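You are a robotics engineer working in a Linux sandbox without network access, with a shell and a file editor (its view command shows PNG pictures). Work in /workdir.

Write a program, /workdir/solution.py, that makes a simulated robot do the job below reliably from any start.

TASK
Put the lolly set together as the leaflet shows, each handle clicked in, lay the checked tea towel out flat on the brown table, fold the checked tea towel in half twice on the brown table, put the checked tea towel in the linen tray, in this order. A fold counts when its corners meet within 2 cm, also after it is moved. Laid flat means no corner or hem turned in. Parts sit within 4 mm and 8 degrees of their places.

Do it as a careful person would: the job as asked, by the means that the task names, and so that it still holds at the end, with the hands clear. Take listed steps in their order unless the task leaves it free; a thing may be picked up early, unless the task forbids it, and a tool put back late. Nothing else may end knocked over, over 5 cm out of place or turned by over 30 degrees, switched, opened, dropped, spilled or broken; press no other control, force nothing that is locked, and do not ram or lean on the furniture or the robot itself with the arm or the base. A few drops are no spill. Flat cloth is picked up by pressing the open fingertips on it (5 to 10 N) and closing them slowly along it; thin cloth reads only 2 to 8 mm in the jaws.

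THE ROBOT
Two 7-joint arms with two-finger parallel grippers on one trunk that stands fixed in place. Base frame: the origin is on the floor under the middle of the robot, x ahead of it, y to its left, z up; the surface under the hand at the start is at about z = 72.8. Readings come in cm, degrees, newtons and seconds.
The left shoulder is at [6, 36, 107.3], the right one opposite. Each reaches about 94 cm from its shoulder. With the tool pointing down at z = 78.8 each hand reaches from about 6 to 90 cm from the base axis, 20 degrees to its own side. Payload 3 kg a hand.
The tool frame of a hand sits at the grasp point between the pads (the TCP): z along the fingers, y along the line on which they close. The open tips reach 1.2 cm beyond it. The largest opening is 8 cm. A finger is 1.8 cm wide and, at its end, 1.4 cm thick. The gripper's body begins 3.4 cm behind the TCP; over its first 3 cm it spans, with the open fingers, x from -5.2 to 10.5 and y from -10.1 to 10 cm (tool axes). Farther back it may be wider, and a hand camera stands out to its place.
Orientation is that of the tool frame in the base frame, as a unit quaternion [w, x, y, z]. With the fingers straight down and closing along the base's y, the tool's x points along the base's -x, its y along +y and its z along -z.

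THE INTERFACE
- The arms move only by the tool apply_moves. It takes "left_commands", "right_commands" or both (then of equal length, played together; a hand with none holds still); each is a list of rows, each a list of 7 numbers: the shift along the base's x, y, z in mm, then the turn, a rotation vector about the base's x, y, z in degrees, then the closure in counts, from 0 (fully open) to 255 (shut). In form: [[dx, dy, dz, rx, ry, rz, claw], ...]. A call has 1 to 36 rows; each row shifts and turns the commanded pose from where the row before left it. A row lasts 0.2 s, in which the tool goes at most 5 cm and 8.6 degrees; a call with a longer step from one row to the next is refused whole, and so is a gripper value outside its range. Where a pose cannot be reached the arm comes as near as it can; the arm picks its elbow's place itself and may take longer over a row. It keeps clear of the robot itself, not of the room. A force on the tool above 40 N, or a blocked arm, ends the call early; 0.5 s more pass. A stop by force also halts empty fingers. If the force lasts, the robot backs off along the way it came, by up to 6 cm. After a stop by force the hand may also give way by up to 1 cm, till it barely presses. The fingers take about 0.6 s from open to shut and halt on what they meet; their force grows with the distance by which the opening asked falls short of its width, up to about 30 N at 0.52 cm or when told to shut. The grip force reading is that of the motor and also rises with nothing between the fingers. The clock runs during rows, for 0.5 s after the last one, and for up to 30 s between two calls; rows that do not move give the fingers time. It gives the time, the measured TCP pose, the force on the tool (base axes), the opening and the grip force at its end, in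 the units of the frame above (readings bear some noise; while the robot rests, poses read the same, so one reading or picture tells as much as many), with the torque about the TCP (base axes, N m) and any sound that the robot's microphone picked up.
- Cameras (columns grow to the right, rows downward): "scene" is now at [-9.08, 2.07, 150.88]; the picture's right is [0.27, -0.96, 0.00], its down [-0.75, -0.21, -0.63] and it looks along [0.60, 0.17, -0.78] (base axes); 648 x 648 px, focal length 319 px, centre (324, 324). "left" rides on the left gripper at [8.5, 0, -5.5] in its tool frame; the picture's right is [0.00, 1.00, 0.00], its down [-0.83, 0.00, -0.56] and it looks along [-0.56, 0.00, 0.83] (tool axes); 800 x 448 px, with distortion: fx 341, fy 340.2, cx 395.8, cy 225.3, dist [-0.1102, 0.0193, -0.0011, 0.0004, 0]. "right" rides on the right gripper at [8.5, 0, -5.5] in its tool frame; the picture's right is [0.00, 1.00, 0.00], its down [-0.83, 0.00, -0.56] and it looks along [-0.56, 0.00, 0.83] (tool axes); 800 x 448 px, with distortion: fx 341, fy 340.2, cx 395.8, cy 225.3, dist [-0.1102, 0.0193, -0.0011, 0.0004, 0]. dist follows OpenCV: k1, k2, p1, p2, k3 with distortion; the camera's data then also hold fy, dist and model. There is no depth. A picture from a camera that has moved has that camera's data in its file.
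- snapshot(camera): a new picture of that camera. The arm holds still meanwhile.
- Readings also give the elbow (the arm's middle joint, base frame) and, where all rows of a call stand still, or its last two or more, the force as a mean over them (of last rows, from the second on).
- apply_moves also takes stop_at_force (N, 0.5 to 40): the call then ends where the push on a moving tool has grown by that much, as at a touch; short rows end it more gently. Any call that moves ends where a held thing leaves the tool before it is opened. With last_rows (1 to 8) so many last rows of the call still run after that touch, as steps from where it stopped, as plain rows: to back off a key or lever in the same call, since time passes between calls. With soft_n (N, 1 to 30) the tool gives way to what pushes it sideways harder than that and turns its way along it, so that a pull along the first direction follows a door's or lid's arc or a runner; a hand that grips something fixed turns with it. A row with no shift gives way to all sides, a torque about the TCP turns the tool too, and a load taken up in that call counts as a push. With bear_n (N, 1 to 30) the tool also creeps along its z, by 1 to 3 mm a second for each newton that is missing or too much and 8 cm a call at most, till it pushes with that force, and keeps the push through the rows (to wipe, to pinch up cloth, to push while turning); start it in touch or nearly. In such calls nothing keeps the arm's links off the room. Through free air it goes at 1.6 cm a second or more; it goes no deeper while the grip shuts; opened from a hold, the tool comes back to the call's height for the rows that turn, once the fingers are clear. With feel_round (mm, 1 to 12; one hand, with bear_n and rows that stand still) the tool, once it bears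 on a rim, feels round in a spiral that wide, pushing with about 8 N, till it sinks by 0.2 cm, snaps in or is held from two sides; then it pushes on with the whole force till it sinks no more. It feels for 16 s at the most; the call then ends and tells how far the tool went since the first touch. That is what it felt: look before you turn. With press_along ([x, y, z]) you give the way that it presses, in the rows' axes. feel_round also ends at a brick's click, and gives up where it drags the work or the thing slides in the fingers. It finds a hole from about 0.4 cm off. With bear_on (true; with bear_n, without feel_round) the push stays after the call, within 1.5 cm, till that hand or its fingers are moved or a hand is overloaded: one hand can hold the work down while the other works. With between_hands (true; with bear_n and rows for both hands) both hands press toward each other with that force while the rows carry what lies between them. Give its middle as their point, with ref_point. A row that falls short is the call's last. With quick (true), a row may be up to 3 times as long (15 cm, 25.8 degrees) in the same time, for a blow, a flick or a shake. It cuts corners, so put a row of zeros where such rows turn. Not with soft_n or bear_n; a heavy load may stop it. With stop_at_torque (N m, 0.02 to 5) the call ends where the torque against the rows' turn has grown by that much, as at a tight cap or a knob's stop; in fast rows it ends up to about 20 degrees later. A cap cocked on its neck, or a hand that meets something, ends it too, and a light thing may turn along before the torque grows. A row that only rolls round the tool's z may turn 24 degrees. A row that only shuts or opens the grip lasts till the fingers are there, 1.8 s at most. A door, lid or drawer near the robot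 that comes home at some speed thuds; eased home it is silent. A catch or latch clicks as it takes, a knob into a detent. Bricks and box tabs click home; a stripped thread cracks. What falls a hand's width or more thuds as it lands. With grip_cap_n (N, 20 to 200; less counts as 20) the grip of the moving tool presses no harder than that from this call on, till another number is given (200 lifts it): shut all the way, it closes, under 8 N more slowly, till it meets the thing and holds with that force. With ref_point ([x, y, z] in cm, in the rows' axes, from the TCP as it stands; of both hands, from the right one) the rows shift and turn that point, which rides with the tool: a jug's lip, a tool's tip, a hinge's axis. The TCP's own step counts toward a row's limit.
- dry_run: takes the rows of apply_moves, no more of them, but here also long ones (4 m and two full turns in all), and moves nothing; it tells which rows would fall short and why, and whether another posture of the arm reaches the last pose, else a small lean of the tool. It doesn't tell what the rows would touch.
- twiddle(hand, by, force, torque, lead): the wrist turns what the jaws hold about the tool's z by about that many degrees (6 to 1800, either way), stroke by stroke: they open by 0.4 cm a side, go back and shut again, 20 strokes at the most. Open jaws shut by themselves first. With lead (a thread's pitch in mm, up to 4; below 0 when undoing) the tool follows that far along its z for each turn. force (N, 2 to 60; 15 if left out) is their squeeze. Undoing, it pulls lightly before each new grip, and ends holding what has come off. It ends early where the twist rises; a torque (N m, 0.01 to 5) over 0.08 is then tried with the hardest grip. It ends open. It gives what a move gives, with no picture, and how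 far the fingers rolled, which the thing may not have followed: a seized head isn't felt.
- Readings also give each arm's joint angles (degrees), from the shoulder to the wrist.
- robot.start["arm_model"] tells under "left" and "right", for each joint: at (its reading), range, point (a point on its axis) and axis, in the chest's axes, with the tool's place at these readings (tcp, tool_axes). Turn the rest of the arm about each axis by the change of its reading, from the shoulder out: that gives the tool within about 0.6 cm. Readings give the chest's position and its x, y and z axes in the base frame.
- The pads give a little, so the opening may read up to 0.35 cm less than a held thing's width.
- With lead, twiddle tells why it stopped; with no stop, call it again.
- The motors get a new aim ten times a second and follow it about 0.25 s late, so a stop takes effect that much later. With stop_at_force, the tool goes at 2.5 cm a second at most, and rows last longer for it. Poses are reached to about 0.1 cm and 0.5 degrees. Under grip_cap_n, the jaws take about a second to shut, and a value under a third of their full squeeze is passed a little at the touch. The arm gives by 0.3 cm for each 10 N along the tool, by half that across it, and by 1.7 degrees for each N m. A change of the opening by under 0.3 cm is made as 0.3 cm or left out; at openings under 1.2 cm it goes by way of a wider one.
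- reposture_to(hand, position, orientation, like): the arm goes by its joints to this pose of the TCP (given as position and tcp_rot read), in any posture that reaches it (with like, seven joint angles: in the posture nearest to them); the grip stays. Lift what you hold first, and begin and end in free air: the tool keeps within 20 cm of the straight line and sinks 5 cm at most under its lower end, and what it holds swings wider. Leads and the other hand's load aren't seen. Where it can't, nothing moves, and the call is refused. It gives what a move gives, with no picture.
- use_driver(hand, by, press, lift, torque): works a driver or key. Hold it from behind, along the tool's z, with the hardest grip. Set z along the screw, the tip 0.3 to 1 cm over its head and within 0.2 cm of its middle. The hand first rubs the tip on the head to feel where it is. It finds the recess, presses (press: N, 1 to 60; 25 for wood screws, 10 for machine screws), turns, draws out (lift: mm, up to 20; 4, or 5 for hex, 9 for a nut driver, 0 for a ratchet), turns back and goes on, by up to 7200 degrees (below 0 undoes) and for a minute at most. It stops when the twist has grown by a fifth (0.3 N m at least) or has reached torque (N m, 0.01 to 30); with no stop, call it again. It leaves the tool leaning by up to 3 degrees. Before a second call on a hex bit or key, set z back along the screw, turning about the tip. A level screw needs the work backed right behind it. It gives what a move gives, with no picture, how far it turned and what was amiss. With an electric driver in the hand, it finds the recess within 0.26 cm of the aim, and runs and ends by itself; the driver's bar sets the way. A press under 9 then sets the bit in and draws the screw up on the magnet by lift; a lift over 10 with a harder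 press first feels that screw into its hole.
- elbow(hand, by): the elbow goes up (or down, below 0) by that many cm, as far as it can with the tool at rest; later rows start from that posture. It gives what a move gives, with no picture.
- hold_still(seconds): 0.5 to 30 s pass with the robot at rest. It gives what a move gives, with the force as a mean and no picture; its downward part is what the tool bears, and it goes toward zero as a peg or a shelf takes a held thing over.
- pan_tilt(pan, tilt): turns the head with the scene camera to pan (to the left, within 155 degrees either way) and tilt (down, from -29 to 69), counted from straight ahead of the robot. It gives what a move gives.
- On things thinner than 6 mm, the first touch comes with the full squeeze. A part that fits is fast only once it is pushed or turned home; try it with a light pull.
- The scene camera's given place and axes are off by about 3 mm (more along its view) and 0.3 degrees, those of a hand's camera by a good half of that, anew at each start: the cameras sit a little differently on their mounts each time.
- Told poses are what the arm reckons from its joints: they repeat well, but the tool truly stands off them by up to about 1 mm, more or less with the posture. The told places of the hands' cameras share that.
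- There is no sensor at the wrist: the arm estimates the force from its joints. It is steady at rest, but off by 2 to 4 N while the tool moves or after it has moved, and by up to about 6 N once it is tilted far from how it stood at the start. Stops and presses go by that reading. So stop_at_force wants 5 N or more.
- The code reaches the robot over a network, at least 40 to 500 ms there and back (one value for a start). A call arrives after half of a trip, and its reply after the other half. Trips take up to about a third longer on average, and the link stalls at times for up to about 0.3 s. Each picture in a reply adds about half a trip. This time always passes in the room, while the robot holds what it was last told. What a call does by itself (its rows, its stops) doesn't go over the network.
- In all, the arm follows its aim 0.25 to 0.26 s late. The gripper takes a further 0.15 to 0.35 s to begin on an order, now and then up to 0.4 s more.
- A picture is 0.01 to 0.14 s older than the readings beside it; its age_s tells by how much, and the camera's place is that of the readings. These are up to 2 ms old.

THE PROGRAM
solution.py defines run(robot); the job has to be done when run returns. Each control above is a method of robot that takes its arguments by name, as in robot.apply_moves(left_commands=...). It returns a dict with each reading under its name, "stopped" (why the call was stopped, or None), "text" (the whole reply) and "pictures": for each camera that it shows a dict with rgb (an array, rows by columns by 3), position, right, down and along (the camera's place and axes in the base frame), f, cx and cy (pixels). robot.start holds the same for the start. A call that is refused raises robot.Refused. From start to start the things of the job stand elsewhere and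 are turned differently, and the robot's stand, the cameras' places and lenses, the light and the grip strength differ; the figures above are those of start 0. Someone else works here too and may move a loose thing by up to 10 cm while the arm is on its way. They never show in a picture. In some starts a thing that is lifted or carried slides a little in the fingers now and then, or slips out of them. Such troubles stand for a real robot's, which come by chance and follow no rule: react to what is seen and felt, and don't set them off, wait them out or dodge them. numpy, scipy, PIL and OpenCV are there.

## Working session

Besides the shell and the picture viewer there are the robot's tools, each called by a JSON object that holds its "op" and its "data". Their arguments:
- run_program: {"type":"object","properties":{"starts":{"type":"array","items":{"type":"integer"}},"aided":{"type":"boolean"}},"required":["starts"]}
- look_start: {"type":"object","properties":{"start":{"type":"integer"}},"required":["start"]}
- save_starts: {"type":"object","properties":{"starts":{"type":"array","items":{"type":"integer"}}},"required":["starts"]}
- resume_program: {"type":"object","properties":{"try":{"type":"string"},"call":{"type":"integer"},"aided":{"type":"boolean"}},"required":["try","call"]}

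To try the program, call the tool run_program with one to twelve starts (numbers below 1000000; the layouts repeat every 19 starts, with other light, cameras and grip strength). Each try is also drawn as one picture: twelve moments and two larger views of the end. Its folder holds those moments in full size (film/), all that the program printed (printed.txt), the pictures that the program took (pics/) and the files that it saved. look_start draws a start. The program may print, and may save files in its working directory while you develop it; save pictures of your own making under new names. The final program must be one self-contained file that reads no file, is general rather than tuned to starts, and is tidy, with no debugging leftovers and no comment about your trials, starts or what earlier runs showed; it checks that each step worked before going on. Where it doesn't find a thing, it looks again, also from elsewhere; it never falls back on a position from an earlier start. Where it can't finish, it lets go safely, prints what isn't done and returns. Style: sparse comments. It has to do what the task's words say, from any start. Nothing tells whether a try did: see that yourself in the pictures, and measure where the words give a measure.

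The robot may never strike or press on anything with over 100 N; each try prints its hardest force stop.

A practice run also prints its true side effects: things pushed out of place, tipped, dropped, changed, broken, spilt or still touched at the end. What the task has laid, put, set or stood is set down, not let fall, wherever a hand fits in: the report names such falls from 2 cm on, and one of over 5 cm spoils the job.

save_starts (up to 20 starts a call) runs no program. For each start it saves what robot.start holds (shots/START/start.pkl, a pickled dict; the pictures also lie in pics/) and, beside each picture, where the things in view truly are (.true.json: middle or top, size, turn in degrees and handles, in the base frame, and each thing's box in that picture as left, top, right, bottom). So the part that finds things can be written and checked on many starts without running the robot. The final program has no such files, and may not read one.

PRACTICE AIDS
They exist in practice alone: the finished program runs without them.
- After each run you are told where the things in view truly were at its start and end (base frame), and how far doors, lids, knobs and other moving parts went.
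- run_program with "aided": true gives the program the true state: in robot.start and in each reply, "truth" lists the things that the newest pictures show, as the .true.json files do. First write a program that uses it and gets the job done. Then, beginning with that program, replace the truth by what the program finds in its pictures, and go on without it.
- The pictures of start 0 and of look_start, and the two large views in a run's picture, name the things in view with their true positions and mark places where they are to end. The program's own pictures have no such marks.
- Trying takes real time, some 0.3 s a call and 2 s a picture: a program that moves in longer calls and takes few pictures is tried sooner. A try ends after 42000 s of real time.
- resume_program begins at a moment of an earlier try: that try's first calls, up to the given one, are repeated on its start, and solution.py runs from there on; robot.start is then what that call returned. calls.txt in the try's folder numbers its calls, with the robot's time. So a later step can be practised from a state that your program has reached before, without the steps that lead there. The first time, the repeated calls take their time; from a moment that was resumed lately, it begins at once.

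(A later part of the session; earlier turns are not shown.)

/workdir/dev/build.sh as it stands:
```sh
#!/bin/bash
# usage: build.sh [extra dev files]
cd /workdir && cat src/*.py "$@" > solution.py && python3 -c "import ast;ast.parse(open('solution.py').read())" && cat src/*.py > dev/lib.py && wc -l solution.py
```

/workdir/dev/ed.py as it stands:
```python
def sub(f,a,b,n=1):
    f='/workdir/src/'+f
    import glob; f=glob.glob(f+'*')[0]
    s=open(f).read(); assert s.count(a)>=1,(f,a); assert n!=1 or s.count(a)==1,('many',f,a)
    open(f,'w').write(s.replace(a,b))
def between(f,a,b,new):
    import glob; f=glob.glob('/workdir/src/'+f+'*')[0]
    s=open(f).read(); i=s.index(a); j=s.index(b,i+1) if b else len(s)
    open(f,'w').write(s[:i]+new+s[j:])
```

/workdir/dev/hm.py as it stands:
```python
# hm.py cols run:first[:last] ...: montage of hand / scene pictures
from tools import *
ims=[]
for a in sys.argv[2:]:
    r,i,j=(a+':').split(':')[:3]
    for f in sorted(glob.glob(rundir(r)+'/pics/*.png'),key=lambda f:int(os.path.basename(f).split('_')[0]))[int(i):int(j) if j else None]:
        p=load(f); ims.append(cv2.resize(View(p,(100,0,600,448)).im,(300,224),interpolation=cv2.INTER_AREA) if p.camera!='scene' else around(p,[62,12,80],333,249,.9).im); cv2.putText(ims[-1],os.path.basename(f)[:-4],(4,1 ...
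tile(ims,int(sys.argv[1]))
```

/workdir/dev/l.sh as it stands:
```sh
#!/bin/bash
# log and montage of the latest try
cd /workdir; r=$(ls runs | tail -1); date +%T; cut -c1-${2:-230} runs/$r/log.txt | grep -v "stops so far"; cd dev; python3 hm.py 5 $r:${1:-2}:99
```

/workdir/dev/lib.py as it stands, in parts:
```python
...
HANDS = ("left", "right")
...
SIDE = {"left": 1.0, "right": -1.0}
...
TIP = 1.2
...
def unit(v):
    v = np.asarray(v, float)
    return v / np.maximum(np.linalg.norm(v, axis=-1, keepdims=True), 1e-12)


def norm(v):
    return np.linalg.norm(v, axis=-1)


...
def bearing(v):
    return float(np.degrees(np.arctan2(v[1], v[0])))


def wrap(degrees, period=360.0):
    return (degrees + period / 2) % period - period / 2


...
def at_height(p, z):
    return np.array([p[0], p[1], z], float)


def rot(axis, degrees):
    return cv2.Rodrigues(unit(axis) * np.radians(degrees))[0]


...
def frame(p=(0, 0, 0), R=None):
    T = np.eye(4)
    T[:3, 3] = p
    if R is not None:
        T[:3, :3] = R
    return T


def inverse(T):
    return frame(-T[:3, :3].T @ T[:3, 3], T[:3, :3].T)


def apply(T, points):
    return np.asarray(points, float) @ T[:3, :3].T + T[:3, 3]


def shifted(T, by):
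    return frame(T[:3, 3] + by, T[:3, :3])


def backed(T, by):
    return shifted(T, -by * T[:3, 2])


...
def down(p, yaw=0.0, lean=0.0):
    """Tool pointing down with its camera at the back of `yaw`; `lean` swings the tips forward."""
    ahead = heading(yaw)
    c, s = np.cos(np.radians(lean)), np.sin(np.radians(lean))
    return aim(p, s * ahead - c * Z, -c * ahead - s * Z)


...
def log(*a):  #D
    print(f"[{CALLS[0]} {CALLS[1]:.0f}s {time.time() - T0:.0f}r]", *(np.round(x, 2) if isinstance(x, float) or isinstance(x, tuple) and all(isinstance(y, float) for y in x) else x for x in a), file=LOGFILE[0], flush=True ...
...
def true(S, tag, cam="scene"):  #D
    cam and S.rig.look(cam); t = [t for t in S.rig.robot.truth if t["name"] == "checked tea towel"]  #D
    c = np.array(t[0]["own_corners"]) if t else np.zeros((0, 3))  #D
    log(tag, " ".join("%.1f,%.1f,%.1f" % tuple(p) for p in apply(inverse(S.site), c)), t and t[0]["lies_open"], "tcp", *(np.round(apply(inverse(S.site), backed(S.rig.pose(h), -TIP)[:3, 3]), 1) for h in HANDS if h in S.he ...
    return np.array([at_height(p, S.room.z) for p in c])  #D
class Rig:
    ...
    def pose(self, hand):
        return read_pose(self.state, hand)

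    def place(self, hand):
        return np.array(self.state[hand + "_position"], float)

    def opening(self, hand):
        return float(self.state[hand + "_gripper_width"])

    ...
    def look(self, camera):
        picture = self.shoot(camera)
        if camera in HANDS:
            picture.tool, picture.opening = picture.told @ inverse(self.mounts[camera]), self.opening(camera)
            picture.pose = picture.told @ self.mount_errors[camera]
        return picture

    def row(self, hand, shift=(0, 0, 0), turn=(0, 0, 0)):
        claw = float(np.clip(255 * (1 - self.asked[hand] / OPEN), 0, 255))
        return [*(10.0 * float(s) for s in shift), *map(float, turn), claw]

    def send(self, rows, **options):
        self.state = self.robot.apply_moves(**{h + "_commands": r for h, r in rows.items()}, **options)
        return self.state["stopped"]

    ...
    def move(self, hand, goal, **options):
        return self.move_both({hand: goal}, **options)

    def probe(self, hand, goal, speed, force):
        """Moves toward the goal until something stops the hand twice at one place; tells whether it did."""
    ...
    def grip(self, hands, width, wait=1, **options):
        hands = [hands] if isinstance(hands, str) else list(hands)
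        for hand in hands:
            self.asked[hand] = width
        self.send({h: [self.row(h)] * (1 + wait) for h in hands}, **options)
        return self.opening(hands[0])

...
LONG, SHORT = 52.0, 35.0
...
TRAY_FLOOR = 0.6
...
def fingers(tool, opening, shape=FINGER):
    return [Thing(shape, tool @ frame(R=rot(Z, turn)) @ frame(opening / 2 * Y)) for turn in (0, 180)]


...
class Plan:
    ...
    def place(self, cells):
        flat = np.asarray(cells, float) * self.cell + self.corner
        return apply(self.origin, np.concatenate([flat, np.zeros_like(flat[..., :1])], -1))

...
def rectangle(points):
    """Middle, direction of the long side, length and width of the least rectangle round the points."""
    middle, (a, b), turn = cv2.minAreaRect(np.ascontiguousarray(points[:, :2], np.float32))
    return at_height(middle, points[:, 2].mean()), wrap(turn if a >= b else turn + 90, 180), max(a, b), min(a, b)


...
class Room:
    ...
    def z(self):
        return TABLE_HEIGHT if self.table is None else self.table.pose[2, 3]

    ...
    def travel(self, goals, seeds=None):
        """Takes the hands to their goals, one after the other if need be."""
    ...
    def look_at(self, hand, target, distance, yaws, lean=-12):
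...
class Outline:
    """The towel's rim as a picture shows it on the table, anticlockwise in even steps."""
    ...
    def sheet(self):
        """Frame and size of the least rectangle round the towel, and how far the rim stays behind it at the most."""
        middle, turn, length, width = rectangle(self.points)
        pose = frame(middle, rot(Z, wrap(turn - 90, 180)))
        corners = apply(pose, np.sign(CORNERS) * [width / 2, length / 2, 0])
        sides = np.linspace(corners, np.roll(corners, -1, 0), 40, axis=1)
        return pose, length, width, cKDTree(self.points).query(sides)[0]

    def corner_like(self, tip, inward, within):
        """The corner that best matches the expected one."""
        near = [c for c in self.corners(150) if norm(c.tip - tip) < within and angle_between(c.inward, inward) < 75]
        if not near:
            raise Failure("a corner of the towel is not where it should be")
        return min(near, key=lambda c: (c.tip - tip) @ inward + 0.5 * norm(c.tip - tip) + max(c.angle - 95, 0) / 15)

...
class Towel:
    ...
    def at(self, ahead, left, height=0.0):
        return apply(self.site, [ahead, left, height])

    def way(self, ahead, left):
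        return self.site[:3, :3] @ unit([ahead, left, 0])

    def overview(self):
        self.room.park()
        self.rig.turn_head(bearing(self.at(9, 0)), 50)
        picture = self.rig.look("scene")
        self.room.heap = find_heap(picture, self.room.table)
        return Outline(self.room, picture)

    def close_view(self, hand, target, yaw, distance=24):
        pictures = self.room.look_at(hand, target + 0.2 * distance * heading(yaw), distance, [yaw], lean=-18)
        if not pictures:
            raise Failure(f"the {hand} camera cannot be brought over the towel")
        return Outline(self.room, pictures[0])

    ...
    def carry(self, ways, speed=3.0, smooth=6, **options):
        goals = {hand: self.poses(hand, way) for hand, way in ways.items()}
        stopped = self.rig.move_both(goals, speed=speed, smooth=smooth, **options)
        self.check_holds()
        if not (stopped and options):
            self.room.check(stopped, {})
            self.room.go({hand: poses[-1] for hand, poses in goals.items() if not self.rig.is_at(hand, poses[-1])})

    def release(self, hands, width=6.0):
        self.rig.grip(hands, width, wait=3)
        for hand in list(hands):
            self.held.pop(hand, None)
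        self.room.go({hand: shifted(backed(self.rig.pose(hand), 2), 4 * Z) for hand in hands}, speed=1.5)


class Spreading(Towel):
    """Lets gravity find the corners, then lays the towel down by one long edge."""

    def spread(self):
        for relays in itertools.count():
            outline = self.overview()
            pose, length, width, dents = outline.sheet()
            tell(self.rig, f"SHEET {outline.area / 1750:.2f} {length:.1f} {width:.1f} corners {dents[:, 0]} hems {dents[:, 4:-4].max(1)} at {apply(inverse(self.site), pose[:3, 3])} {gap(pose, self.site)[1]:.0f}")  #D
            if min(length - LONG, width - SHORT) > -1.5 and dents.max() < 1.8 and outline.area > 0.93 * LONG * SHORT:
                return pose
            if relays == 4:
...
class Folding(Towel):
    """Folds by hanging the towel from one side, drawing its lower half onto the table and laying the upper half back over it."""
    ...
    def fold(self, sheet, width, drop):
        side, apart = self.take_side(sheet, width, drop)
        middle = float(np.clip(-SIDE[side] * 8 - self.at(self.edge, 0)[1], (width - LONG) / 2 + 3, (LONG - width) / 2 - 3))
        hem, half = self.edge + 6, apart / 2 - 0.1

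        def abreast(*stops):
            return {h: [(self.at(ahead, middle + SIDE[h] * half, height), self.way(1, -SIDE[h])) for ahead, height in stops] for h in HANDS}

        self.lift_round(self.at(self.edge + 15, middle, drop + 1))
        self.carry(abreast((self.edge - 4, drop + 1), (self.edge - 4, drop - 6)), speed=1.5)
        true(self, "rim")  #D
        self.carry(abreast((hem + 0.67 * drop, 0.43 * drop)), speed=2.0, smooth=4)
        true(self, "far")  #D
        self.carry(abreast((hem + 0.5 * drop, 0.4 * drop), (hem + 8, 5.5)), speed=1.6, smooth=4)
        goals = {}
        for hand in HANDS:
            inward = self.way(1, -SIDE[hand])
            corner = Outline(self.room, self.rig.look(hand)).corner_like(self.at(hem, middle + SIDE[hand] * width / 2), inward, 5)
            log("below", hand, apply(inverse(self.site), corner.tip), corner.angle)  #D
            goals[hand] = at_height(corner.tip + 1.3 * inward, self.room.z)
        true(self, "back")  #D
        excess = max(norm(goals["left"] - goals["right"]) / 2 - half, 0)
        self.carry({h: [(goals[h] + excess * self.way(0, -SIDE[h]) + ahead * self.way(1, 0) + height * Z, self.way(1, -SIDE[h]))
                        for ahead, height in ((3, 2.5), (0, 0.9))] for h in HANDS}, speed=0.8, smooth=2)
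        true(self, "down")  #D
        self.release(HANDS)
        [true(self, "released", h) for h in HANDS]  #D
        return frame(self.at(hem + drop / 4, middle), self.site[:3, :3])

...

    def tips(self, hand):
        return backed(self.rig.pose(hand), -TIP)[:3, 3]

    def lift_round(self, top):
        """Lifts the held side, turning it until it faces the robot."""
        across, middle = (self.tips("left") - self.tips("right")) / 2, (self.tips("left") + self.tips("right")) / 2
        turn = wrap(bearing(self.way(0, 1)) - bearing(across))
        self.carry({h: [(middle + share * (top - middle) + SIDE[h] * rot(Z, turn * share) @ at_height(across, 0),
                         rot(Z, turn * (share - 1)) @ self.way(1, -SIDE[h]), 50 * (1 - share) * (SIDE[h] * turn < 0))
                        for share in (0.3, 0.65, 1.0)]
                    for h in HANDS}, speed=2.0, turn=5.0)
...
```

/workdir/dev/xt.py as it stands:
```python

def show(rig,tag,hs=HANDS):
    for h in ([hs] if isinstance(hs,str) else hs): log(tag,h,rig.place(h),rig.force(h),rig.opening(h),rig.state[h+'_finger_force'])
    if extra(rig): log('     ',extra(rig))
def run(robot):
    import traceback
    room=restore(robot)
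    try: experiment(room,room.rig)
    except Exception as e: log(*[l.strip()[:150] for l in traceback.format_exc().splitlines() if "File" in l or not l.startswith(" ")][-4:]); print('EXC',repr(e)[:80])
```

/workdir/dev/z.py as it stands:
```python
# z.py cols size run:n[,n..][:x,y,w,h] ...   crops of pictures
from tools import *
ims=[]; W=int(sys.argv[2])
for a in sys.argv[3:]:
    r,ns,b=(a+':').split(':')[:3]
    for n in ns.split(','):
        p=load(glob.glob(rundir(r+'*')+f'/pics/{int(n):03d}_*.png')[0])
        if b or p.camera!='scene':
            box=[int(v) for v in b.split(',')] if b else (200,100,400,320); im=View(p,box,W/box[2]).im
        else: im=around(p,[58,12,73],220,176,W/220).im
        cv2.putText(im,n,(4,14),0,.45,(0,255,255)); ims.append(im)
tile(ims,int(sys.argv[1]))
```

View /workdir/dev/a.png

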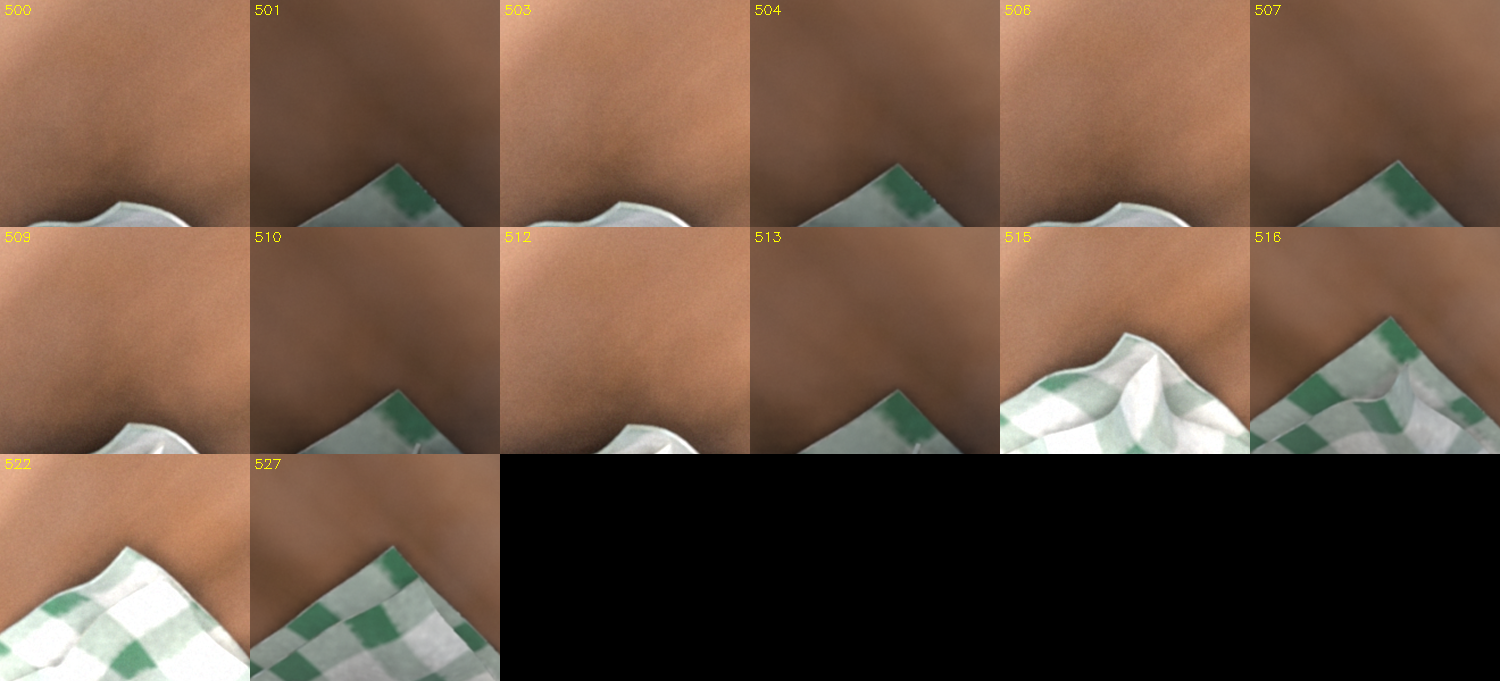

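```bash
cd /workdir/dev; cat > x9.py <<'E'
def experiment(room,rig):
    S=Folding(room); c=true(S,'flat')
    for h,k,depth,w in (('left',1,1.6,6.4),('right',2,2.6,7.6),('left',1,3.6,3.6),('right',2,1.6,6.4)):
        r=S.way(1,-SIDE[h]); F=frame(c[k]+depth*r,rot(Z,bearing(r)))
        def tip(tag):
            rig.look(h); t=[t for t in rig.robot.truth if t["name"] == "checked tea towel"][0]; c[k]=at_height(t['own_corners'][k],room.z)
            log(h,tag,apply(inverse(F),t['own_corners'][k]),rig.opening(h),apply(inverse(F),S.tips(h)))
        T=backed(down(F[:3,3],bearing(r)),TIP); P=shifted(T,(1.8-depth)*r)
        def pat():
            rig.grip(h,1.3); rig.move(h,[shifted(P,3.5*Z),shifted(P,.8*Z)],speed=1); rig.probe(h,shifted(P,-.6*Z),.16,7); rig.move(h,shifted(T,3.5*Z),speed=1); tip('patted')
        room.travel({h:shifted(T,5*Z)}); pat()
        F=frame(c[k]+depth*r,rot(Z,bearing(r))); T=backed(down(F[:3,3],bearing(r)),TIP)
        rig.grip(h,w); rig.move(h,shifted(T,.8*Z),speed=1); rig.probe(h,shifted(T,-.6*Z),.16,6)
        for a,b in ((w,w*.6),(w*.6,w*.3),(w*.3,0)):
            rows=[rig.row(h)]
            for rig.asked[h] in np.linspace(a,b,6): rows.append(rig.row(h))
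            rig.send({h:rows+rows[-1:]},bear_n=5,press_along=[0,0,-1]); tip('closing')
        rig.move(h,[shifted(T,5*Z+2*r),shifted(T,.7*Z)],speed=1); tip('back')
        rig.grip(h,5,wait=3); rig.move(h,shifted(T,3.5*Z),speed=1); tip('open'); pat(); rig.move(h,shifted(T,8*Z))
E
./build.sh /tmp/ctx.py dev/xt.py dev/x9.py; cat > zz.sh <<'E'
#!/bin/bash
# zz.sh count cols size box : last pictures of the latest run
cd /workdir/dev; r=$(ls ../runs | tail -1); python3 z.py $2 $3 $r:$(ls ../runs/$r/pics/*.png | tail -$1 | xargs -n1 basename | cut -d_ -f1 | paste -sd,):$4
E
chmod +x zz.sh
```

```text
2233 solution.py
```

{"op": "resume_program", "data": {"try": "035_start13", "call": 403, "aided": true}}

```text
start 13: the program ran to its end; ended at 1080 s after 120 calls; force stops 3, the hardest at 40 N; side effects: none; picture: runs/044_start13/film.png
truly, at the start (base frame, cm): lolly stand middle [63.2, -24.7, 75.1], turned -84.0 degrees; filling funnel middle [46.2, -9.8, 75.7], turned -95.0 degrees; lolly mould middle [55.9, -9.8, 76.6], turned -90.0 degrees; lolly mould middle [51.9, -18.6, 76.6], turned -96.0 degrees; lolly mould middle [50.9, -37.4, 76.6], turned -78.0 degrees; lolly handle middle [54.1, 0.1, 74.6], turned 65.0 degrees; lolly handle middle [62.6, -42.0, 74.6], turned 114.0 degrees; lolly handle middle [68.7, -7.9, 74.6], turned 146.0 degrees; checked tea towel middle [65.1, 17.1, 75.1], its own corners [[56.9, 12.7, 73.1], [64.3, 4.2, 74.3], [75.3, 28.1, 73.1], [60.7, 28.8, 73.2]], 25% lying open; brown table top [74.2, 15.3, 73.0], turned -84.0 degrees; tray top [60.6, 60.0, 73.6], turned -95.0 degrees; drying block middle [75.0, -23.3, 74.5], turned -84.0 degrees; lolly set leaflet middle [95.6, -16.6, 86.2], turned -72.0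 degrees
truly, at the end (base frame, cm): lolly stand middle [62.9, -34.7, 75.1], turned -84.0 degrees; lolly mould middle [62.0, -40.4, 77.4], turned -84.0 degrees; lolly handle middle [62.0, -40.4, 80.3], turned 96.0 degrees; checked tea towel middle [59.3, 13.4, 73.1], its own corners [[74.6, 40.5, 73.1], [40.2, 37.2, 73.2], [43.4, -13.2, 73.6], [78.3, -11.1, 73.3]], 99% lying open; brown table top [74.2, 15.3, 73.0], turned -84.0 degrees; linen tray middle [60.6, 60.0, 74.7], turned -95.0 degrees; drying block middle [74.9, -23.9, 74.5], turned -84.0 degrees
```

```bash
cd /workdir/dev; ./l.sh 3; ./zz.sh 28 7 215 250,190,300,258
```

```text
04:59:33
[4 877s 3r] flat 18.1,26.7,-0.0 -16.5,25.8,-0.0 -17.9,-24.5,-0.0 17.7,-24.9,0.3 0.99 tcp
[11 889s 19r] left patted [-2.3   0.07 -0.04] 1.27 [-0.08 -0.04  3.43]
[17 905s 43r] left closing [-0.8  -0.51 -0.04] 3.48 [-0.08 -0.   -0.12]
[19 908s 50r] left closing [-0.56  0.46 -0.04] 1.77 [-0.1  -0.02 -0.13]
[21 912s 59r] left closing [-0.04 -0.02 -0.04] 0.18 [-0.04  0.01 -0.1 ]
[23 915s 67r] left back [-0.04 -0.02  0.66] 0.18 [-0.04 -0.01  0.61]
[26 919s 74r] left open [-1.07  0.94 -0.04] 4.97 [-0.01  0.02  3.48]
[32 928s 87r] left patted [-1.73  0.8   0.06] 1.25 [-0.03  0.06  3.41]
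[40 942s 100r] right patted [-2.53  0.7  -0.04] 1.3 [-0.12 -0.04  3.43]
[46 958s 123r] right closing [-1.96 -0.64  0.26] 4.52 [ 0.03 -0.03 -0.05]
[48 961s 130r] right closing [-1.23  0.85 -0.04] 2.13 [ 0.01 -0.06 -0.05]
[50 965s 139r] right closing [-1.24  0.07 -0.14] 0.26 [-0.01 -0.   -0.06]
[52 968s 146r] right back [-1.18 -0.01  0.56] 0.26 [ 0.07 -0.07  0.59]
[55 972s 150r] right open [-1.55 -0.18  0.56] 4.99 [-0.05 -0.03  3.54]
[61 981s 164r] right patted [-1.93 -0.36  0.36] 1.3 [-0.06  0.09  3.48]
[69 992s 175r] left patted [-3.71 -0.34  0.06] 1.25 [-0.05 -0.07  3.44]
[75 1002s 190r] left closing [-3.52  0.06  0.56] 2.11 [ 0.1  -0.    0.04]
[77 1006s 198r] left closing [-3.52  0.06  0.66] 0.86 [ 0.07 -0.02  0.05]
[79 1017s 218r] left closing [-3.8   0.09  0.16] 0.18 [ 0.02 -0.02  0.05]
[81 1021s 221r] left back [-3.99  0.33  0.06] 0.0 [0.02 0.02 0.65]
[84 1024s 224r] left open [-3.99  0.33  0.06] 5.02 [0.02 0.01 3.45]
[90 1033s 234r] left patted [-3.99  0.33  0.06] 1.33 [-0.06 -0.06  3.46]
[98 1044s 247r] right patted [-2.18  1.2  -0.04] 1.3 [-0.03  0.01  3.47]
[104 1054s 257r] right closing [-1.33 -0.17  0.26] 3.87 [ 0.02  0.02 -0.06]
[106 1058s 264r] right closing [-0.87  0.85  0.76] 1.77 [ 0.    0.01 -0.06]
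[108 1063s 273r] right closing [-0.8   0.13  0.36] 0.21 [ 0.01  0.06 -0.06]
[110 1066s 280r] right back [-0.76 -0.09  0.96] 0.21 [ 0.06 -0.08  0.51]
[113 1070s 285r] right open [-1.48  0.48  0.66] 5.04 [0.02 0.06 3.51]
[119 1079s 296r] right patted [-1.59  0.14  0.46] 1.27 [-0.09  0.03  3.44]
```

View /workdir/dev/a.png

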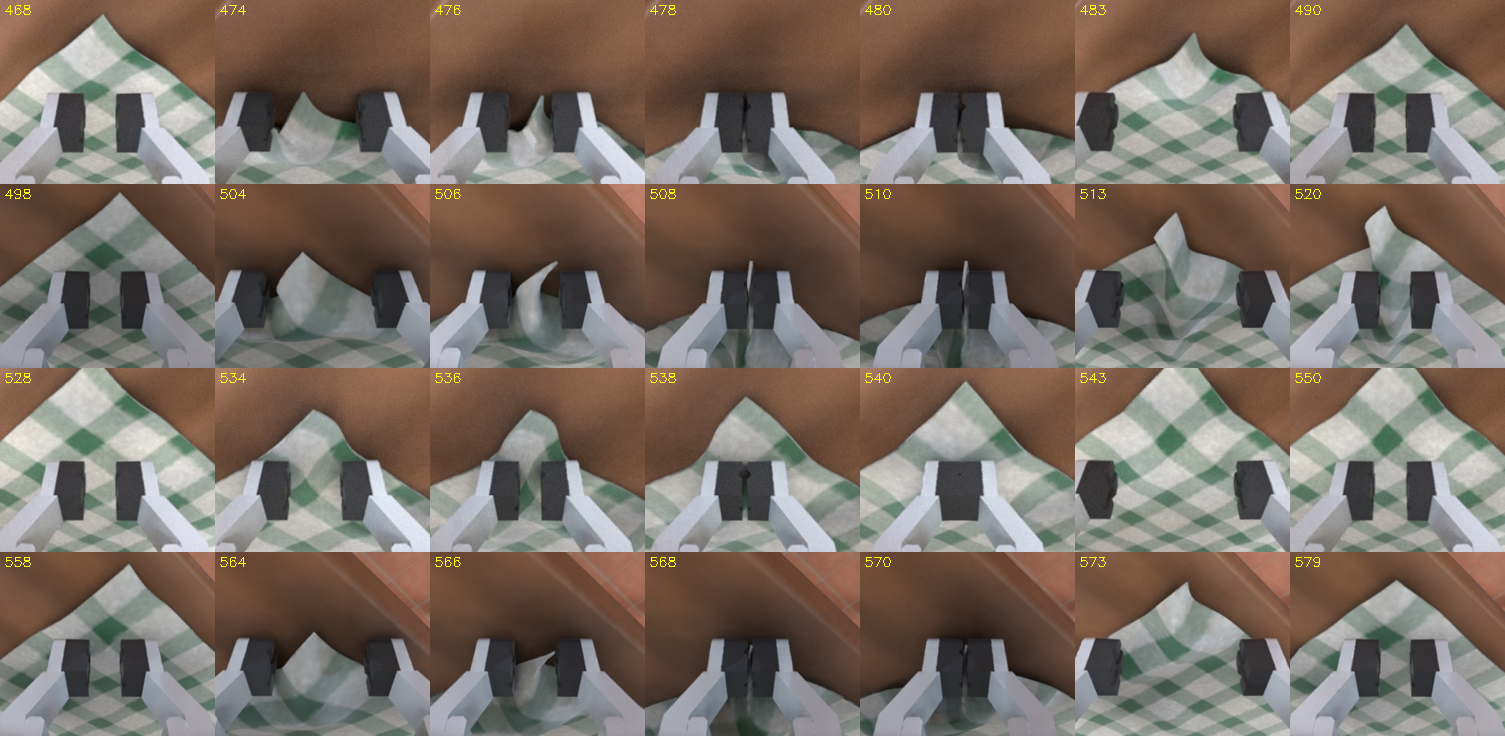

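```bash
cd /workdir/dev; cat > e.py <<'E'
from ed import *
between('34','''        goals = {}
''','''        return frame(self.at(hem''','''        inward = {h: self.way(1, -SIDE[h]) for h in HANDS}
        below = {h: self.at(hem, middle + SIDE[h] * width / 2) for h in HANDS}
        for ahead, height, within in ((2.5, 2.2, 6), (0, 0.9, 2.5)):
            below = {h: Outline(self.room, self.rig.look(h)).corner_like(below[h], inward[h], within).tip for h in HANDS}
            true(self, f"below {[apply(inverse(self.site), below[h])[:2] for h in HANDS]}".replace("array", ""), None)  #D
            goals = {h: at_height(below[h] + 1.5 * inward[h] + 0.8 * np.cross(inward[h], Z), self.room.z + height) for h in HANDS}
            excess = max(norm(goals["left"] - goals["right"]) / 2 - half - 0.3, 0)
            self.carry({h: [(goals[h] + self.site[:3, :3] @ [ahead, -SIDE[h] * excess, 0], inward[h])] for h in HANDS}, speed=0.8, smooth=2)
        true(self, "down")  #D
        self.set_down()
''')
sub('32','''

class Spreading''','''
    def set_down(self):
        """Lets the held corners go and presses the creases of the pinch out of them."""
        spots = {h: self.tips(h) for h in self.held}
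        self.release(spots, 5.0)
        true(self, "released", "left"); self.rig.look("right")  #D
        for hand, spot in spots.items():
            self.pat(hand, spot)
            true(self, "patted", hand)  #D

    def pat(self, hand, spot):
        rig = self.rig
        rig.asked[hand] = 1.3
        tool = shifted(rig.pose(hand), at_height(spot, self.room.z) - self.tips(hand))
        rig.move(hand, [shifted(tool, 3.5 * Z), shifted(tool, 1.6 * Z)], speed=0.5, settle=0)
        rig.probe(hand, shifted(tool, -0.4 * Z), 0.2, 7)
        rig.move(hand, shifted(tool, 5 * Z), speed=1.5)

    def tips(self, hand):
        return backed(self.rig.pose(hand), -TIP)[:3, 3]


class Spreading''')
between('34','    def tips(','    def lift_round','')
E
python3 e.py; cat > x9.py <<'E'
def experiment(room,rig):
    S=Folding(room); o=S.overview(); true(S,'fold 1')
    middle,turn,*r=rectangle(o.points); b=bearing(S.way(1,0)); pose=frame(middle,rot(Z,b+wrap(turn-b,90)))
    sh=S.fold(pose,LONG/2,SHORT); o=S.overview(); true(S,'fold 2'); log(o.sheet()[1:3]); S.close_view('left',sh[:3,3],0,30)
E
./build.sh /tmp/ctx.py dev/xt.py dev/x9.py; tail -1 ../runs/043_start13/calls.txt
```

```text
2232 solution.py
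471 997.6 s snapshot
```

{"op": "resume_program", "data": {"try": "043_start13", "call": 471, "aided": true}}

```text
start 13: the program ran to its end; ended at 1117 s after 58 calls; force stops 0; side effects: none; picture: runs/045_start13/film.png
truly, at the start (base frame, cm): lolly stand middle [63.2, -24.7, 75.1], turned -84.0 degrees; filling funnel middle [46.2, -9.8, 75.7], turned -95.0 degrees; lolly mould middle [55.9, -9.8, 76.6], turned -90.0 degrees; lolly mould middle [51.9, -18.6, 76.6], turned -96.0 degrees; lolly mould middle [50.9, -37.4, 76.6], turned -78.0 degrees; lolly handle middle [54.1, 0.1, 74.6], turned 65.0 degrees; lolly handle middle [62.6, -42.0, 74.6], turned 114.0 degrees; lolly handle middle [68.7, -7.9, 74.6], turned 146.0 degrees; checked tea towel middle [65.1, 17.1, 75.1], its own corners [[56.9, 12.7, 73.1], [64.3, 4.2, 74.3], [75.3, 28.1, 73.1], [60.7, 28.8, 73.2]], 25% lying open; brown table top [74.2, 15.3, 73.0], turned -84.0 degrees; tray top [60.6, 60.0, 73.6], turned -95.0 degrees; drying block middle [75.0, -23.3, 74.5], turned -84.0 degrees; lolly set leaflet middle [95.6, -16.6, 86.2], turned -72.0 degrees
truly, at the end (base frame, cm): lolly stand middle [62.9, -34.7, 75.1], turned -84.0 degrees; filling funnel middle [66.6, -34.2, 77.3], turned -95.0 degrees; lolly mould middle [62.0, -40.4, 77.4], turned -84.0 degrees; lolly mould middle [60.6, -29.2, 77.4], turned -84.0 degrees; lolly mould middle [61.3, -34.8, 77.4], turned -84.0 degrees; lolly handle middle [60.6, -29.2, 80.3], turned 96.0 degrees; lolly handle middle [62.0, -40.4, 80.3], turned 96.0 degrees; lolly handle middle [61.3, -34.8, 80.3], turned 96.0 degrees; checked tea towel middle [56.7, 8.8, 73.6], its own corners [[45.2, 18.0, 73.8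], [44.5, 19.6, 73.1], [46.4, 18.9, 73.1], [47.0, 18.3, 73.8]], 27% lying open; brown table top [74.2, 15.3, 73.0], turned -84.0 degrees; tray top [60.6, 60.0, 73.6], turned -95.0 degrees; drying block middle [74.9, -23.9, 74.5], turned -84.0 degrees
```

```bash
cd /workdir/dev; ./l.sh 3
```

```text
05:06:31
[7 1005s 80r] fold 1 -13.6,-17.3,0.1 -11.1,17.9,0.8 -9.5,18.0,0.7 -13.5,-15.8,0.3 0.51 tcp
[9 1010s 83r] corner [48.2  -6.79 73.14] 49 angle 95 expected [48.27 -5.75 73.14] | true 48.1,-6.8,73.2 46.9,28.5,73.9 48.5,28.7,73.8 48.1,-5.3,73.4 0.51
[15 1028s 118r] pinch left [49.26 -5.59 73.14] 6.8 touch -0.15 lean 0 0.29 9.6
[17 1033s 129r] aside -20.4,-4.1,7.0 -11.0,18.4,0.8 -9.2,18.7,0.6 -19.5,-3.8,6.7 0.4 tcp [-19.5  -4.2   5.9]
[19 1037s 143r] corner [59.43 -4.77 73.14] 103 angle 99 expected [63.45 -2.48 73.14] | true 40.0,5.6,80.1 47.0,29.0,73.9 48.7,29.5,73.7 40.9,6.0,79.8 0.4
[25 1054s 190r] pinch right [59.06 -3.22 73.14] 6.8 touch -0.03 lean 12 0.26 25.9
[28 1066s 231r] rim -24.1,10.4,30.1 -22.2,10.2,-2.6 -23.5,8.2,-1.9 -23.3,9.7,29.8 0.1 tcp [-23.6   9.9  29. ] [-23.5 -13.5  29. ]
[30 1071s 249r] far 9.6,10.3,16.3 -12.9,10.0,-0.0 -11.4,8.9,-0.0 10.3,9.7,16.0 0.35 tcp [10.   9.9 15.1] [  9.8 -13.4  15.2]
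[33 1075s 266r] below [([-12.72,  10.08]), ([ -9.19, -14.06])] -5.9,10.5,6.8 -12.9,10.0,-0.0 -11.4,8.9,-0.0 -5.1,9.8,6.5 0.27 tcp [-5.5 10.   5.6] [ -5.5 -13.5   5.5]
[36 1079s 282r] below [([-12.95,   9.66]), ([ -8.57, -14.48])] -10.1,9.2,3.3 -13.1,9.7,-0.0 -11.5,8.8,-0.0 -9.4,8.6,2.9 0.27 tcp [-9.7  8.8  2.1] [ -5.  -13.8   2.1]
[38 1081s 291r] down -12.9,8.5,2.1 -14.2,9.3,-0.0 -12.6,8.3,-0.0 -12.1,7.8,1.8 0.26 tcp [-12.5   8.1   0.9] [ -6.9 -14.1   1. ]
[41 1089s 311r] released -13.4,7.9,1.5 -14.2,9.3,-0.0 -12.6,8.3,-0.0 -12.0,7.9,1.2 0.27 tcp
[47 1098s 326r] patted -13.8,7.6,0.8 -14.3,9.4,-0.0 -12.6,8.4,-0.0 -12.0,7.8,1.0 0.27 tcp
[52 1107s 342r] patted -13.9,7.7,0.7 -14.4,9.3,-0.0 -12.6,8.4,-0.0 -12.1,7.8,0.7 0.27 tcp
[56 1113s 346r] fold 2 -13.9,7.7,0.7 -14.4,9.3,-0.0 -12.6,8.4,-0.0 -12.1,7.8,0.7 0.27 tcp
[56 1113s 346r] [26.31 20.18]
```

View /workdir/dev/a.png

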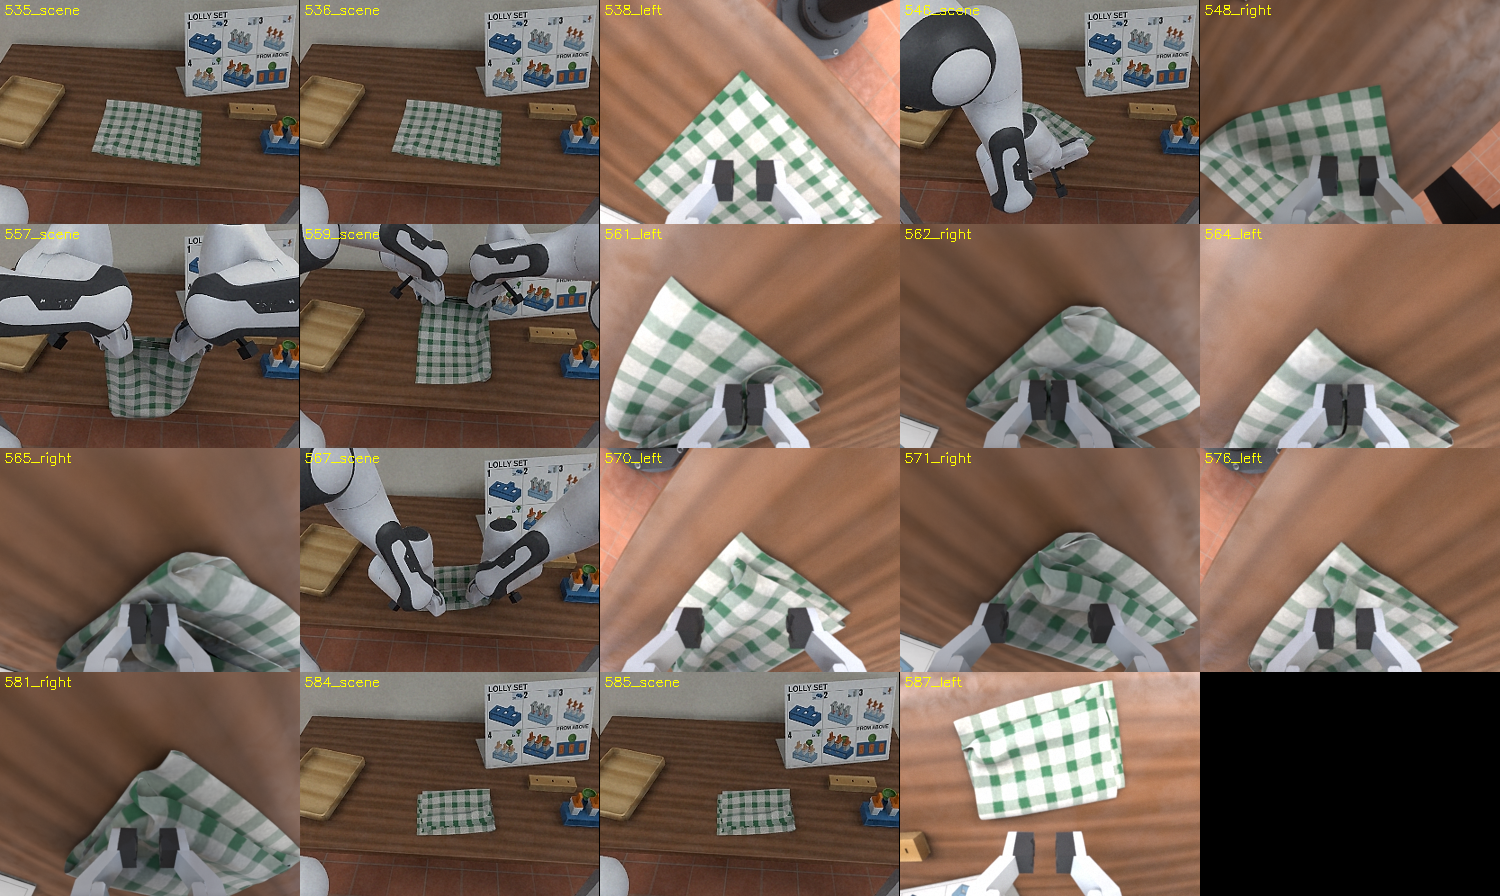

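```bash
cd /workdir/dev; cat > x9.py <<'E'
def experiment(room,rig):
    S=Folding(room); c=true(S,'fold 1','left'); rig.grip(HANDS,1.3)
    for h,top,bot,up,depth in (('right',3,0,0,2.5),('left',2,1,.12,2.5),('right',3,0,.2,2.5),('left',2,1,-.2,2.5)):
        r=S.way(1,-SIDE[h]); T=backed(down(c[top]+depth*r,bearing(r)),TIP); d=unit(c[bot]-c[top])*1.2
        rig.move(h,[shifted(T,3.5*Z),shifted(T,1.2*Z)],speed=.6); rig.probe(h,shifted(T,-.6*Z),.1,6)
        T=shifted(rig.pose(h),up*Z); rig.move(h,T); show(rig,'press',h); true(S,'pressed',h)
        rig.move(h,shifted(T,d),speed=.2); rig.move(h,shifted(T,d+4*Z),speed=1); log('by',S.site[:3,:3].T@d); c=true(S,'nudged',h)
E
./build.sh /tmp/ctx.py dev/xt.py dev/x9.py
```

```text
2235 solution.py
```

{"op": "resume_program", "data": {"try": "043_start13", "call": 471, "aided": true}}

```text
start 13: the program ran to its end; ended at 1051 s after 37 calls; force stops 0; side effects: none; picture: runs/046_start13/film.png
truly, at the start (base frame, cm): lolly stand middle [63.2, -24.7, 75.1], turned -84.0 degrees; filling funnel middle [46.2, -9.8, 75.7], turned -95.0 degrees; lolly mould middle [55.9, -9.8, 76.6], turned -90.0 degrees; lolly mould middle [51.9, -18.6, 76.6], turned -96.0 degrees; lolly mould middle [50.9, -37.4, 76.6], turned -78.0 degrees; lolly handle middle [54.1, 0.1, 74.6], turned 65.0 degrees; lolly handle middle [62.6, -42.0, 74.6], turned 114.0 degrees; lolly handle middle [68.7, -7.9, 74.6], turned 146.0 degrees; checked tea towel middle [65.1, 17.1, 75.1], its own corners [[56.9, 12.7, 73.1], [64.3, 4.2, 74.3], [75.3, 28.1, 73.1], [60.7, 28.8, 73.2]], 25% lying open; brown table top [74.2, 15.3, 73.0], turned -84.0 degrees; tray top [60.6, 60.0, 73.6], turned -95.0 degrees; drying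 block middle [75.0, -23.3, 74.5], turned -84.0 degrees; lolly set leaflet middle [95.6, -16.6, 86.2], turned -72.0 degrees
truly, at the end (base frame, cm): lolly stand middle [62.9, -34.7, 75.1], turned -84.0 degrees; filling funnel middle [66.6, -34.2, 77.3], turned -95.0 degrees; lolly mould middle [62.0, -40.4, 77.4], turned -84.0 degrees; lolly mould middle [60.6, -29.2, 77.4], turned -84.0 degrees; lolly mould middle [61.3, -34.8, 77.4], turned -84.0 degrees; lolly handle middle [60.6, -29.2, 80.3], turned 96.0 degrees; lolly handle middle [62.0, -40.4, 80.3], turned 96.0 degrees; lolly handle middle [61.3, -34.8, 80.3], turned 96.0 degrees; checked tea towel middle [59.5, 10.9, 73.2], its own corners [[48.3, -8.1, 73.3], [44.9, 27.2, 73.7], [46.3, 27.5, 73.7], [48.2, -6.7, 73.5]], 51% lying open; brown table top [74.2, 15.3, 73.0], turned -84.0 degrees; tray top [60.6, 60.0, 73.6], turned -95.0 degrees; drying block middle [74.9, -23.9, 74.5], turned -84.0 degrees; linen tray middle [60.6, 60.0, 74.7], turned -95.0 degrees
```

```bash
cd /workdir/dev; ./l.sh 3
```

```text
05:09:10
[4 999s 4r] fold 1 -13.6,-17.3,0.1 -11.1,17.9,0.8 -9.5,18.0,0.7 -13.5,-15.8,0.3 0.51 tcp
[9 1009s 19r] press right [49.73 -3.38 74.61] [-1.3  0.5  3.1] 1.27 0.1
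[10 1009s 20r] pressed -13.6,-17.3,-0.0 -11.1,17.9,0.8 -9.5,18.0,0.7 -13.5,-15.8,0.2 0.51 tcp
[12 1014s 31r] by [-0.13 -1.19  0.  ]
[13 1014s 31r] nudged -13.7,-18.5,0.2 -11.9,17.0,0.9 -10.3,17.2,0.8 -13.6,-17.0,0.3 0.51 tcp
[17 1022s 47r] press left [49.77 26.25 74.56] [ 2.1 -1.7  1.3] 1.33 0.0
[18 1022s 48r] pressed -13.7,-18.5,0.2 -12.0,17.2,-0.0 -10.3,17.2,0.1 -13.6,-17.0,0.3 0.51 tcp
[20 1026s 56r] by [-1.2 -0.1  0. ]
[21 1026s 57r] nudged -13.7,-18.5,0.2 -12.0,17.0,0.7 -10.7,17.1,0.7 -13.6,-17.0,0.3 0.51 tcp
[25 1034s 74r] press right [49.65 -4.53 74.73] [-0.9  0.   1.1] 1.27 0.0
[26 1034s 75r] pressed -13.7,-18.5,0.1 -12.0,17.0,0.7 -10.7,17.1,0.7 -13.6,-17.1,0.4 0.51 tcp
[28 1038s 81r] by [-0.05 -1.2   0.  ]
[29 1038s 82r] nudged -13.7,-18.5,0.2 -12.0,17.0,0.7 -10.7,17.1,0.7 -13.6,-17.1,0.3 0.51 tcp
[33 1046s 97r] press left [49.42 26.08 74.48] [-2.   0.5  8. ] 1.33 0.1
[34 1046s 98r] pressed -13.7,-18.5,0.2 -12.1,17.1,-0.0 -10.7,17.1,0.1 -13.6,-17.1,0.3 0.51 tcp
[36 1050s 107r] by [-1.2  -0.06  0.  ]
[37 1050s 108r] nudged -13.6,-18.6,0.2 -13.3,16.9,0.6 -11.8,17.0,0.6 -13.5,-17.2,0.4 0.51 tcp
```

```bash
cd /workdir/dev; cat > x9.py <<'E'
def experiment(room,rig):
    S=Folding(room); c=true(S,'fold 2'); f=S.way(1,0); l=S.way(0,1); h='left'; w=7.
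    E=S.at(-6.5,9.8); P=E-(w/2-.3)*l
    T=backed(frame(P,rot(f,-5)@down(P,bearing(f))[:3,:3]),TIP); T=shifted(T,(room.z-min(x.lowest for x in fingers(T,w)))*Z)
    rig.asked[h]=w; room.travel({h:shifted(T,5*Z)}); rig.move(h,shifted(T,.9*Z),speed=.6); rig.probe(h,shifted(T,-.6*Z),.16,6); log(rig.place(h)[2]-T[2,3]); true(S,'down',h)
    rows=[rig.row(h)]*2
    for rig.asked[h] in np.linspace(w,0,16): rows.append(rig.row(h))
    rig.send({h:rows+rows[-1:]},bear_n=5,press_along=[0,0,-1]); show(rig,'pinch',h); S.held[h]=0; true(S,'pinched',h)
    S.carry({h:[(P-6*l+14*Z,f),(P-8*l+31*Z,f)]},speed=1.5); true(S,'hang')
    t=room.tray.pose; u=t[:3,0]*np.sign(t[:3,0]@f); v=np.cross(Z,u); O=t[:3,3]+TRAY_FLOOR*Z-1.7*v
    S.carry({h:[(O+8*u+30*Z,v),(O+12*u+24*Z,v)]},speed=1.5,turn=4); true(S,'over')
    S.carry({h:[(O+2*u+14*Z,v)]},speed=1.2,smooth=2); true(S,'half'); rig.look(h)
    S.carry({h:[(O-9.5*u+1.0*Z,v)]},speed=1.2,smooth=2); true(S,'down',h)
    S.release([h],6); true(S,'released',h); S.pat(h,O-10*u); room.look_at(h,O,30,[0]); true(S,'end',None)
E
./build.sh /tmp/ctx.py dev/xt.py dev/x9.py; tail -1 ../runs/045_start13/calls.txt
```

```text
2242 solution.py
529 1116.8 s snapshot
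```

{"op": "resume_program", "data": {"try": "045_start13", "call": 529, "aided": true}}

```text
start 13: the program ran to its end; ended at 1159 s after 19 calls; force stops 0; side effects: du towel is still touched; picture: runs/047_start13/film.png
truly, at the start (base frame, cm): lolly stand middle [63.2, -24.7, 75.1], turned -84.0 degrees; filling funnel middle [46.2, -9.8, 75.7], turned -95.0 degrees; lolly mould middle [55.9, -9.8, 76.6], turned -90.0 degrees; lolly mould middle [51.9, -18.6, 76.6], turned -96.0 degrees; lolly mould middle [50.9, -37.4, 76.6], turned -78.0 degrees; lolly handle middle [54.1, 0.1, 74.6], turned 65.0 degrees; lolly handle middle [62.6, -42.0, 74.6], turned 114.0 degrees; lolly handle middle [68.7, -7.9, 74.6], turned 146.0 degrees; checked tea towel middle [65.1, 17.1, 75.1], its own corners [[56.9, 12.7, 73.1], [64.3, 4.2, 74.3], [75.3, 28.1, 73.1], [60.7, 28.8, 73.2]], 25% lying open; brown table top [74.2, 15.3, 73.0], turned -84.0 degrees; tray top [60.6, 60.0, 73.6], turned -95.0 degrees; drying block middle [75.0, -23.3, 74.5], turned -84.0 degrees; lolly set leaflet middle [95.6, -16.6, 86.2], turned -72.0 degrees
truly, at the end (base frame, cm): lolly stand middle [62.9, -34.7, 75.1], turned -84.0 degrees; filling funnel middle [66.6, -34.2, 77.3], turned -95.0 degrees; lolly mould middle [62.0, -40.4, 77.4], turned -84.0 degrees; lolly mould middle [60.6, -29.2, 77.4], turned -84.0 degrees; lolly mould middle [61.3, -34.8, 77.4], turned -84.0 degrees; lolly handle middle [60.6, -29.2, 80.3], turned 96.0 degrees; lolly handle middle [62.0, -40.4, 80.3], turned 96.0 degrees; lolly handle middle [61.3, -34.8, 80.3], turned 96.0 degrees; checked tea towel middle [69.5, 62.1, 78.5], its own corners [[61.4, 52.4,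 88.3], [70.9, 52.5, 74.5], [67.6, 54.8, 73.7], [61.4, 54.3, 90.8]], 13% lying open; brown table top [74.2, 15.3, 73.0], turned -84.0 degrees; tray top [60.6, 60.0, 73.6], turned -95.0 degrees; linen tray middle [60.6, 60.0, 74.7], turned -95.0 degrees
EXC Failure("a place is out of the left arm's reach")
```

```bash
cd /workdir/dev; ./l.sh 3
```

```text
05:17:08
[4 1118s 246r] fold 2 -13.9,7.7,0.7 -14.4,9.3,-0.0 -12.6,8.4,-0.0 -12.1,7.8,0.7 0.27 tcp
[8 1127s 257r] -0.07
[9 1127s 258r] down -13.9,7.8,0.9 -14.4,9.3,-0.0 -12.6,8.4,-0.0 -12.1,7.7,0.8 0.27 tcp
[10 1138s 286r] pinch left [52.71 17.68 75.  ] [ 4.  -0.8  4.9] 0.31 25.8
[11 1138s 286r] pinched -13.1,7.6,2.7 -14.2,9.2,-0.0 -12.4,8.4,-0.0 -11.3,7.5,4.1 0.26 tcp [-6.5  6.5  0.7]
[13 1144s 303r] hang -13.2,-0.2,32.5 -12.7,-0.5,8.2 -10.7,2.1,7.7 -11.3,-0.2,34.4 0.08 tcp [-6.6 -1.3 30.8]
[16 1155s 332r] over 15.1,38.5,25.8 14.6,38.8,2.8 12.5,41.8,1.5 15.9,40.3,28.1 0.1 tcp [17.6 44.8 24.6]
[18 1159s 346r] half 5.9,40.2,15.1 15.2,39.3,1.4 12.2,41.9,0.6 6.0,42.1,17.7 0.13 tcp [ 7.9 46.7 14.6]
[19 1159s 348r] File "solution.py", line 1978, in carry File "solution.py", line 1973, in poses File "solution.py", line 1184, in ease <run_path>.Failure: a place is out of the left arm's reach
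```

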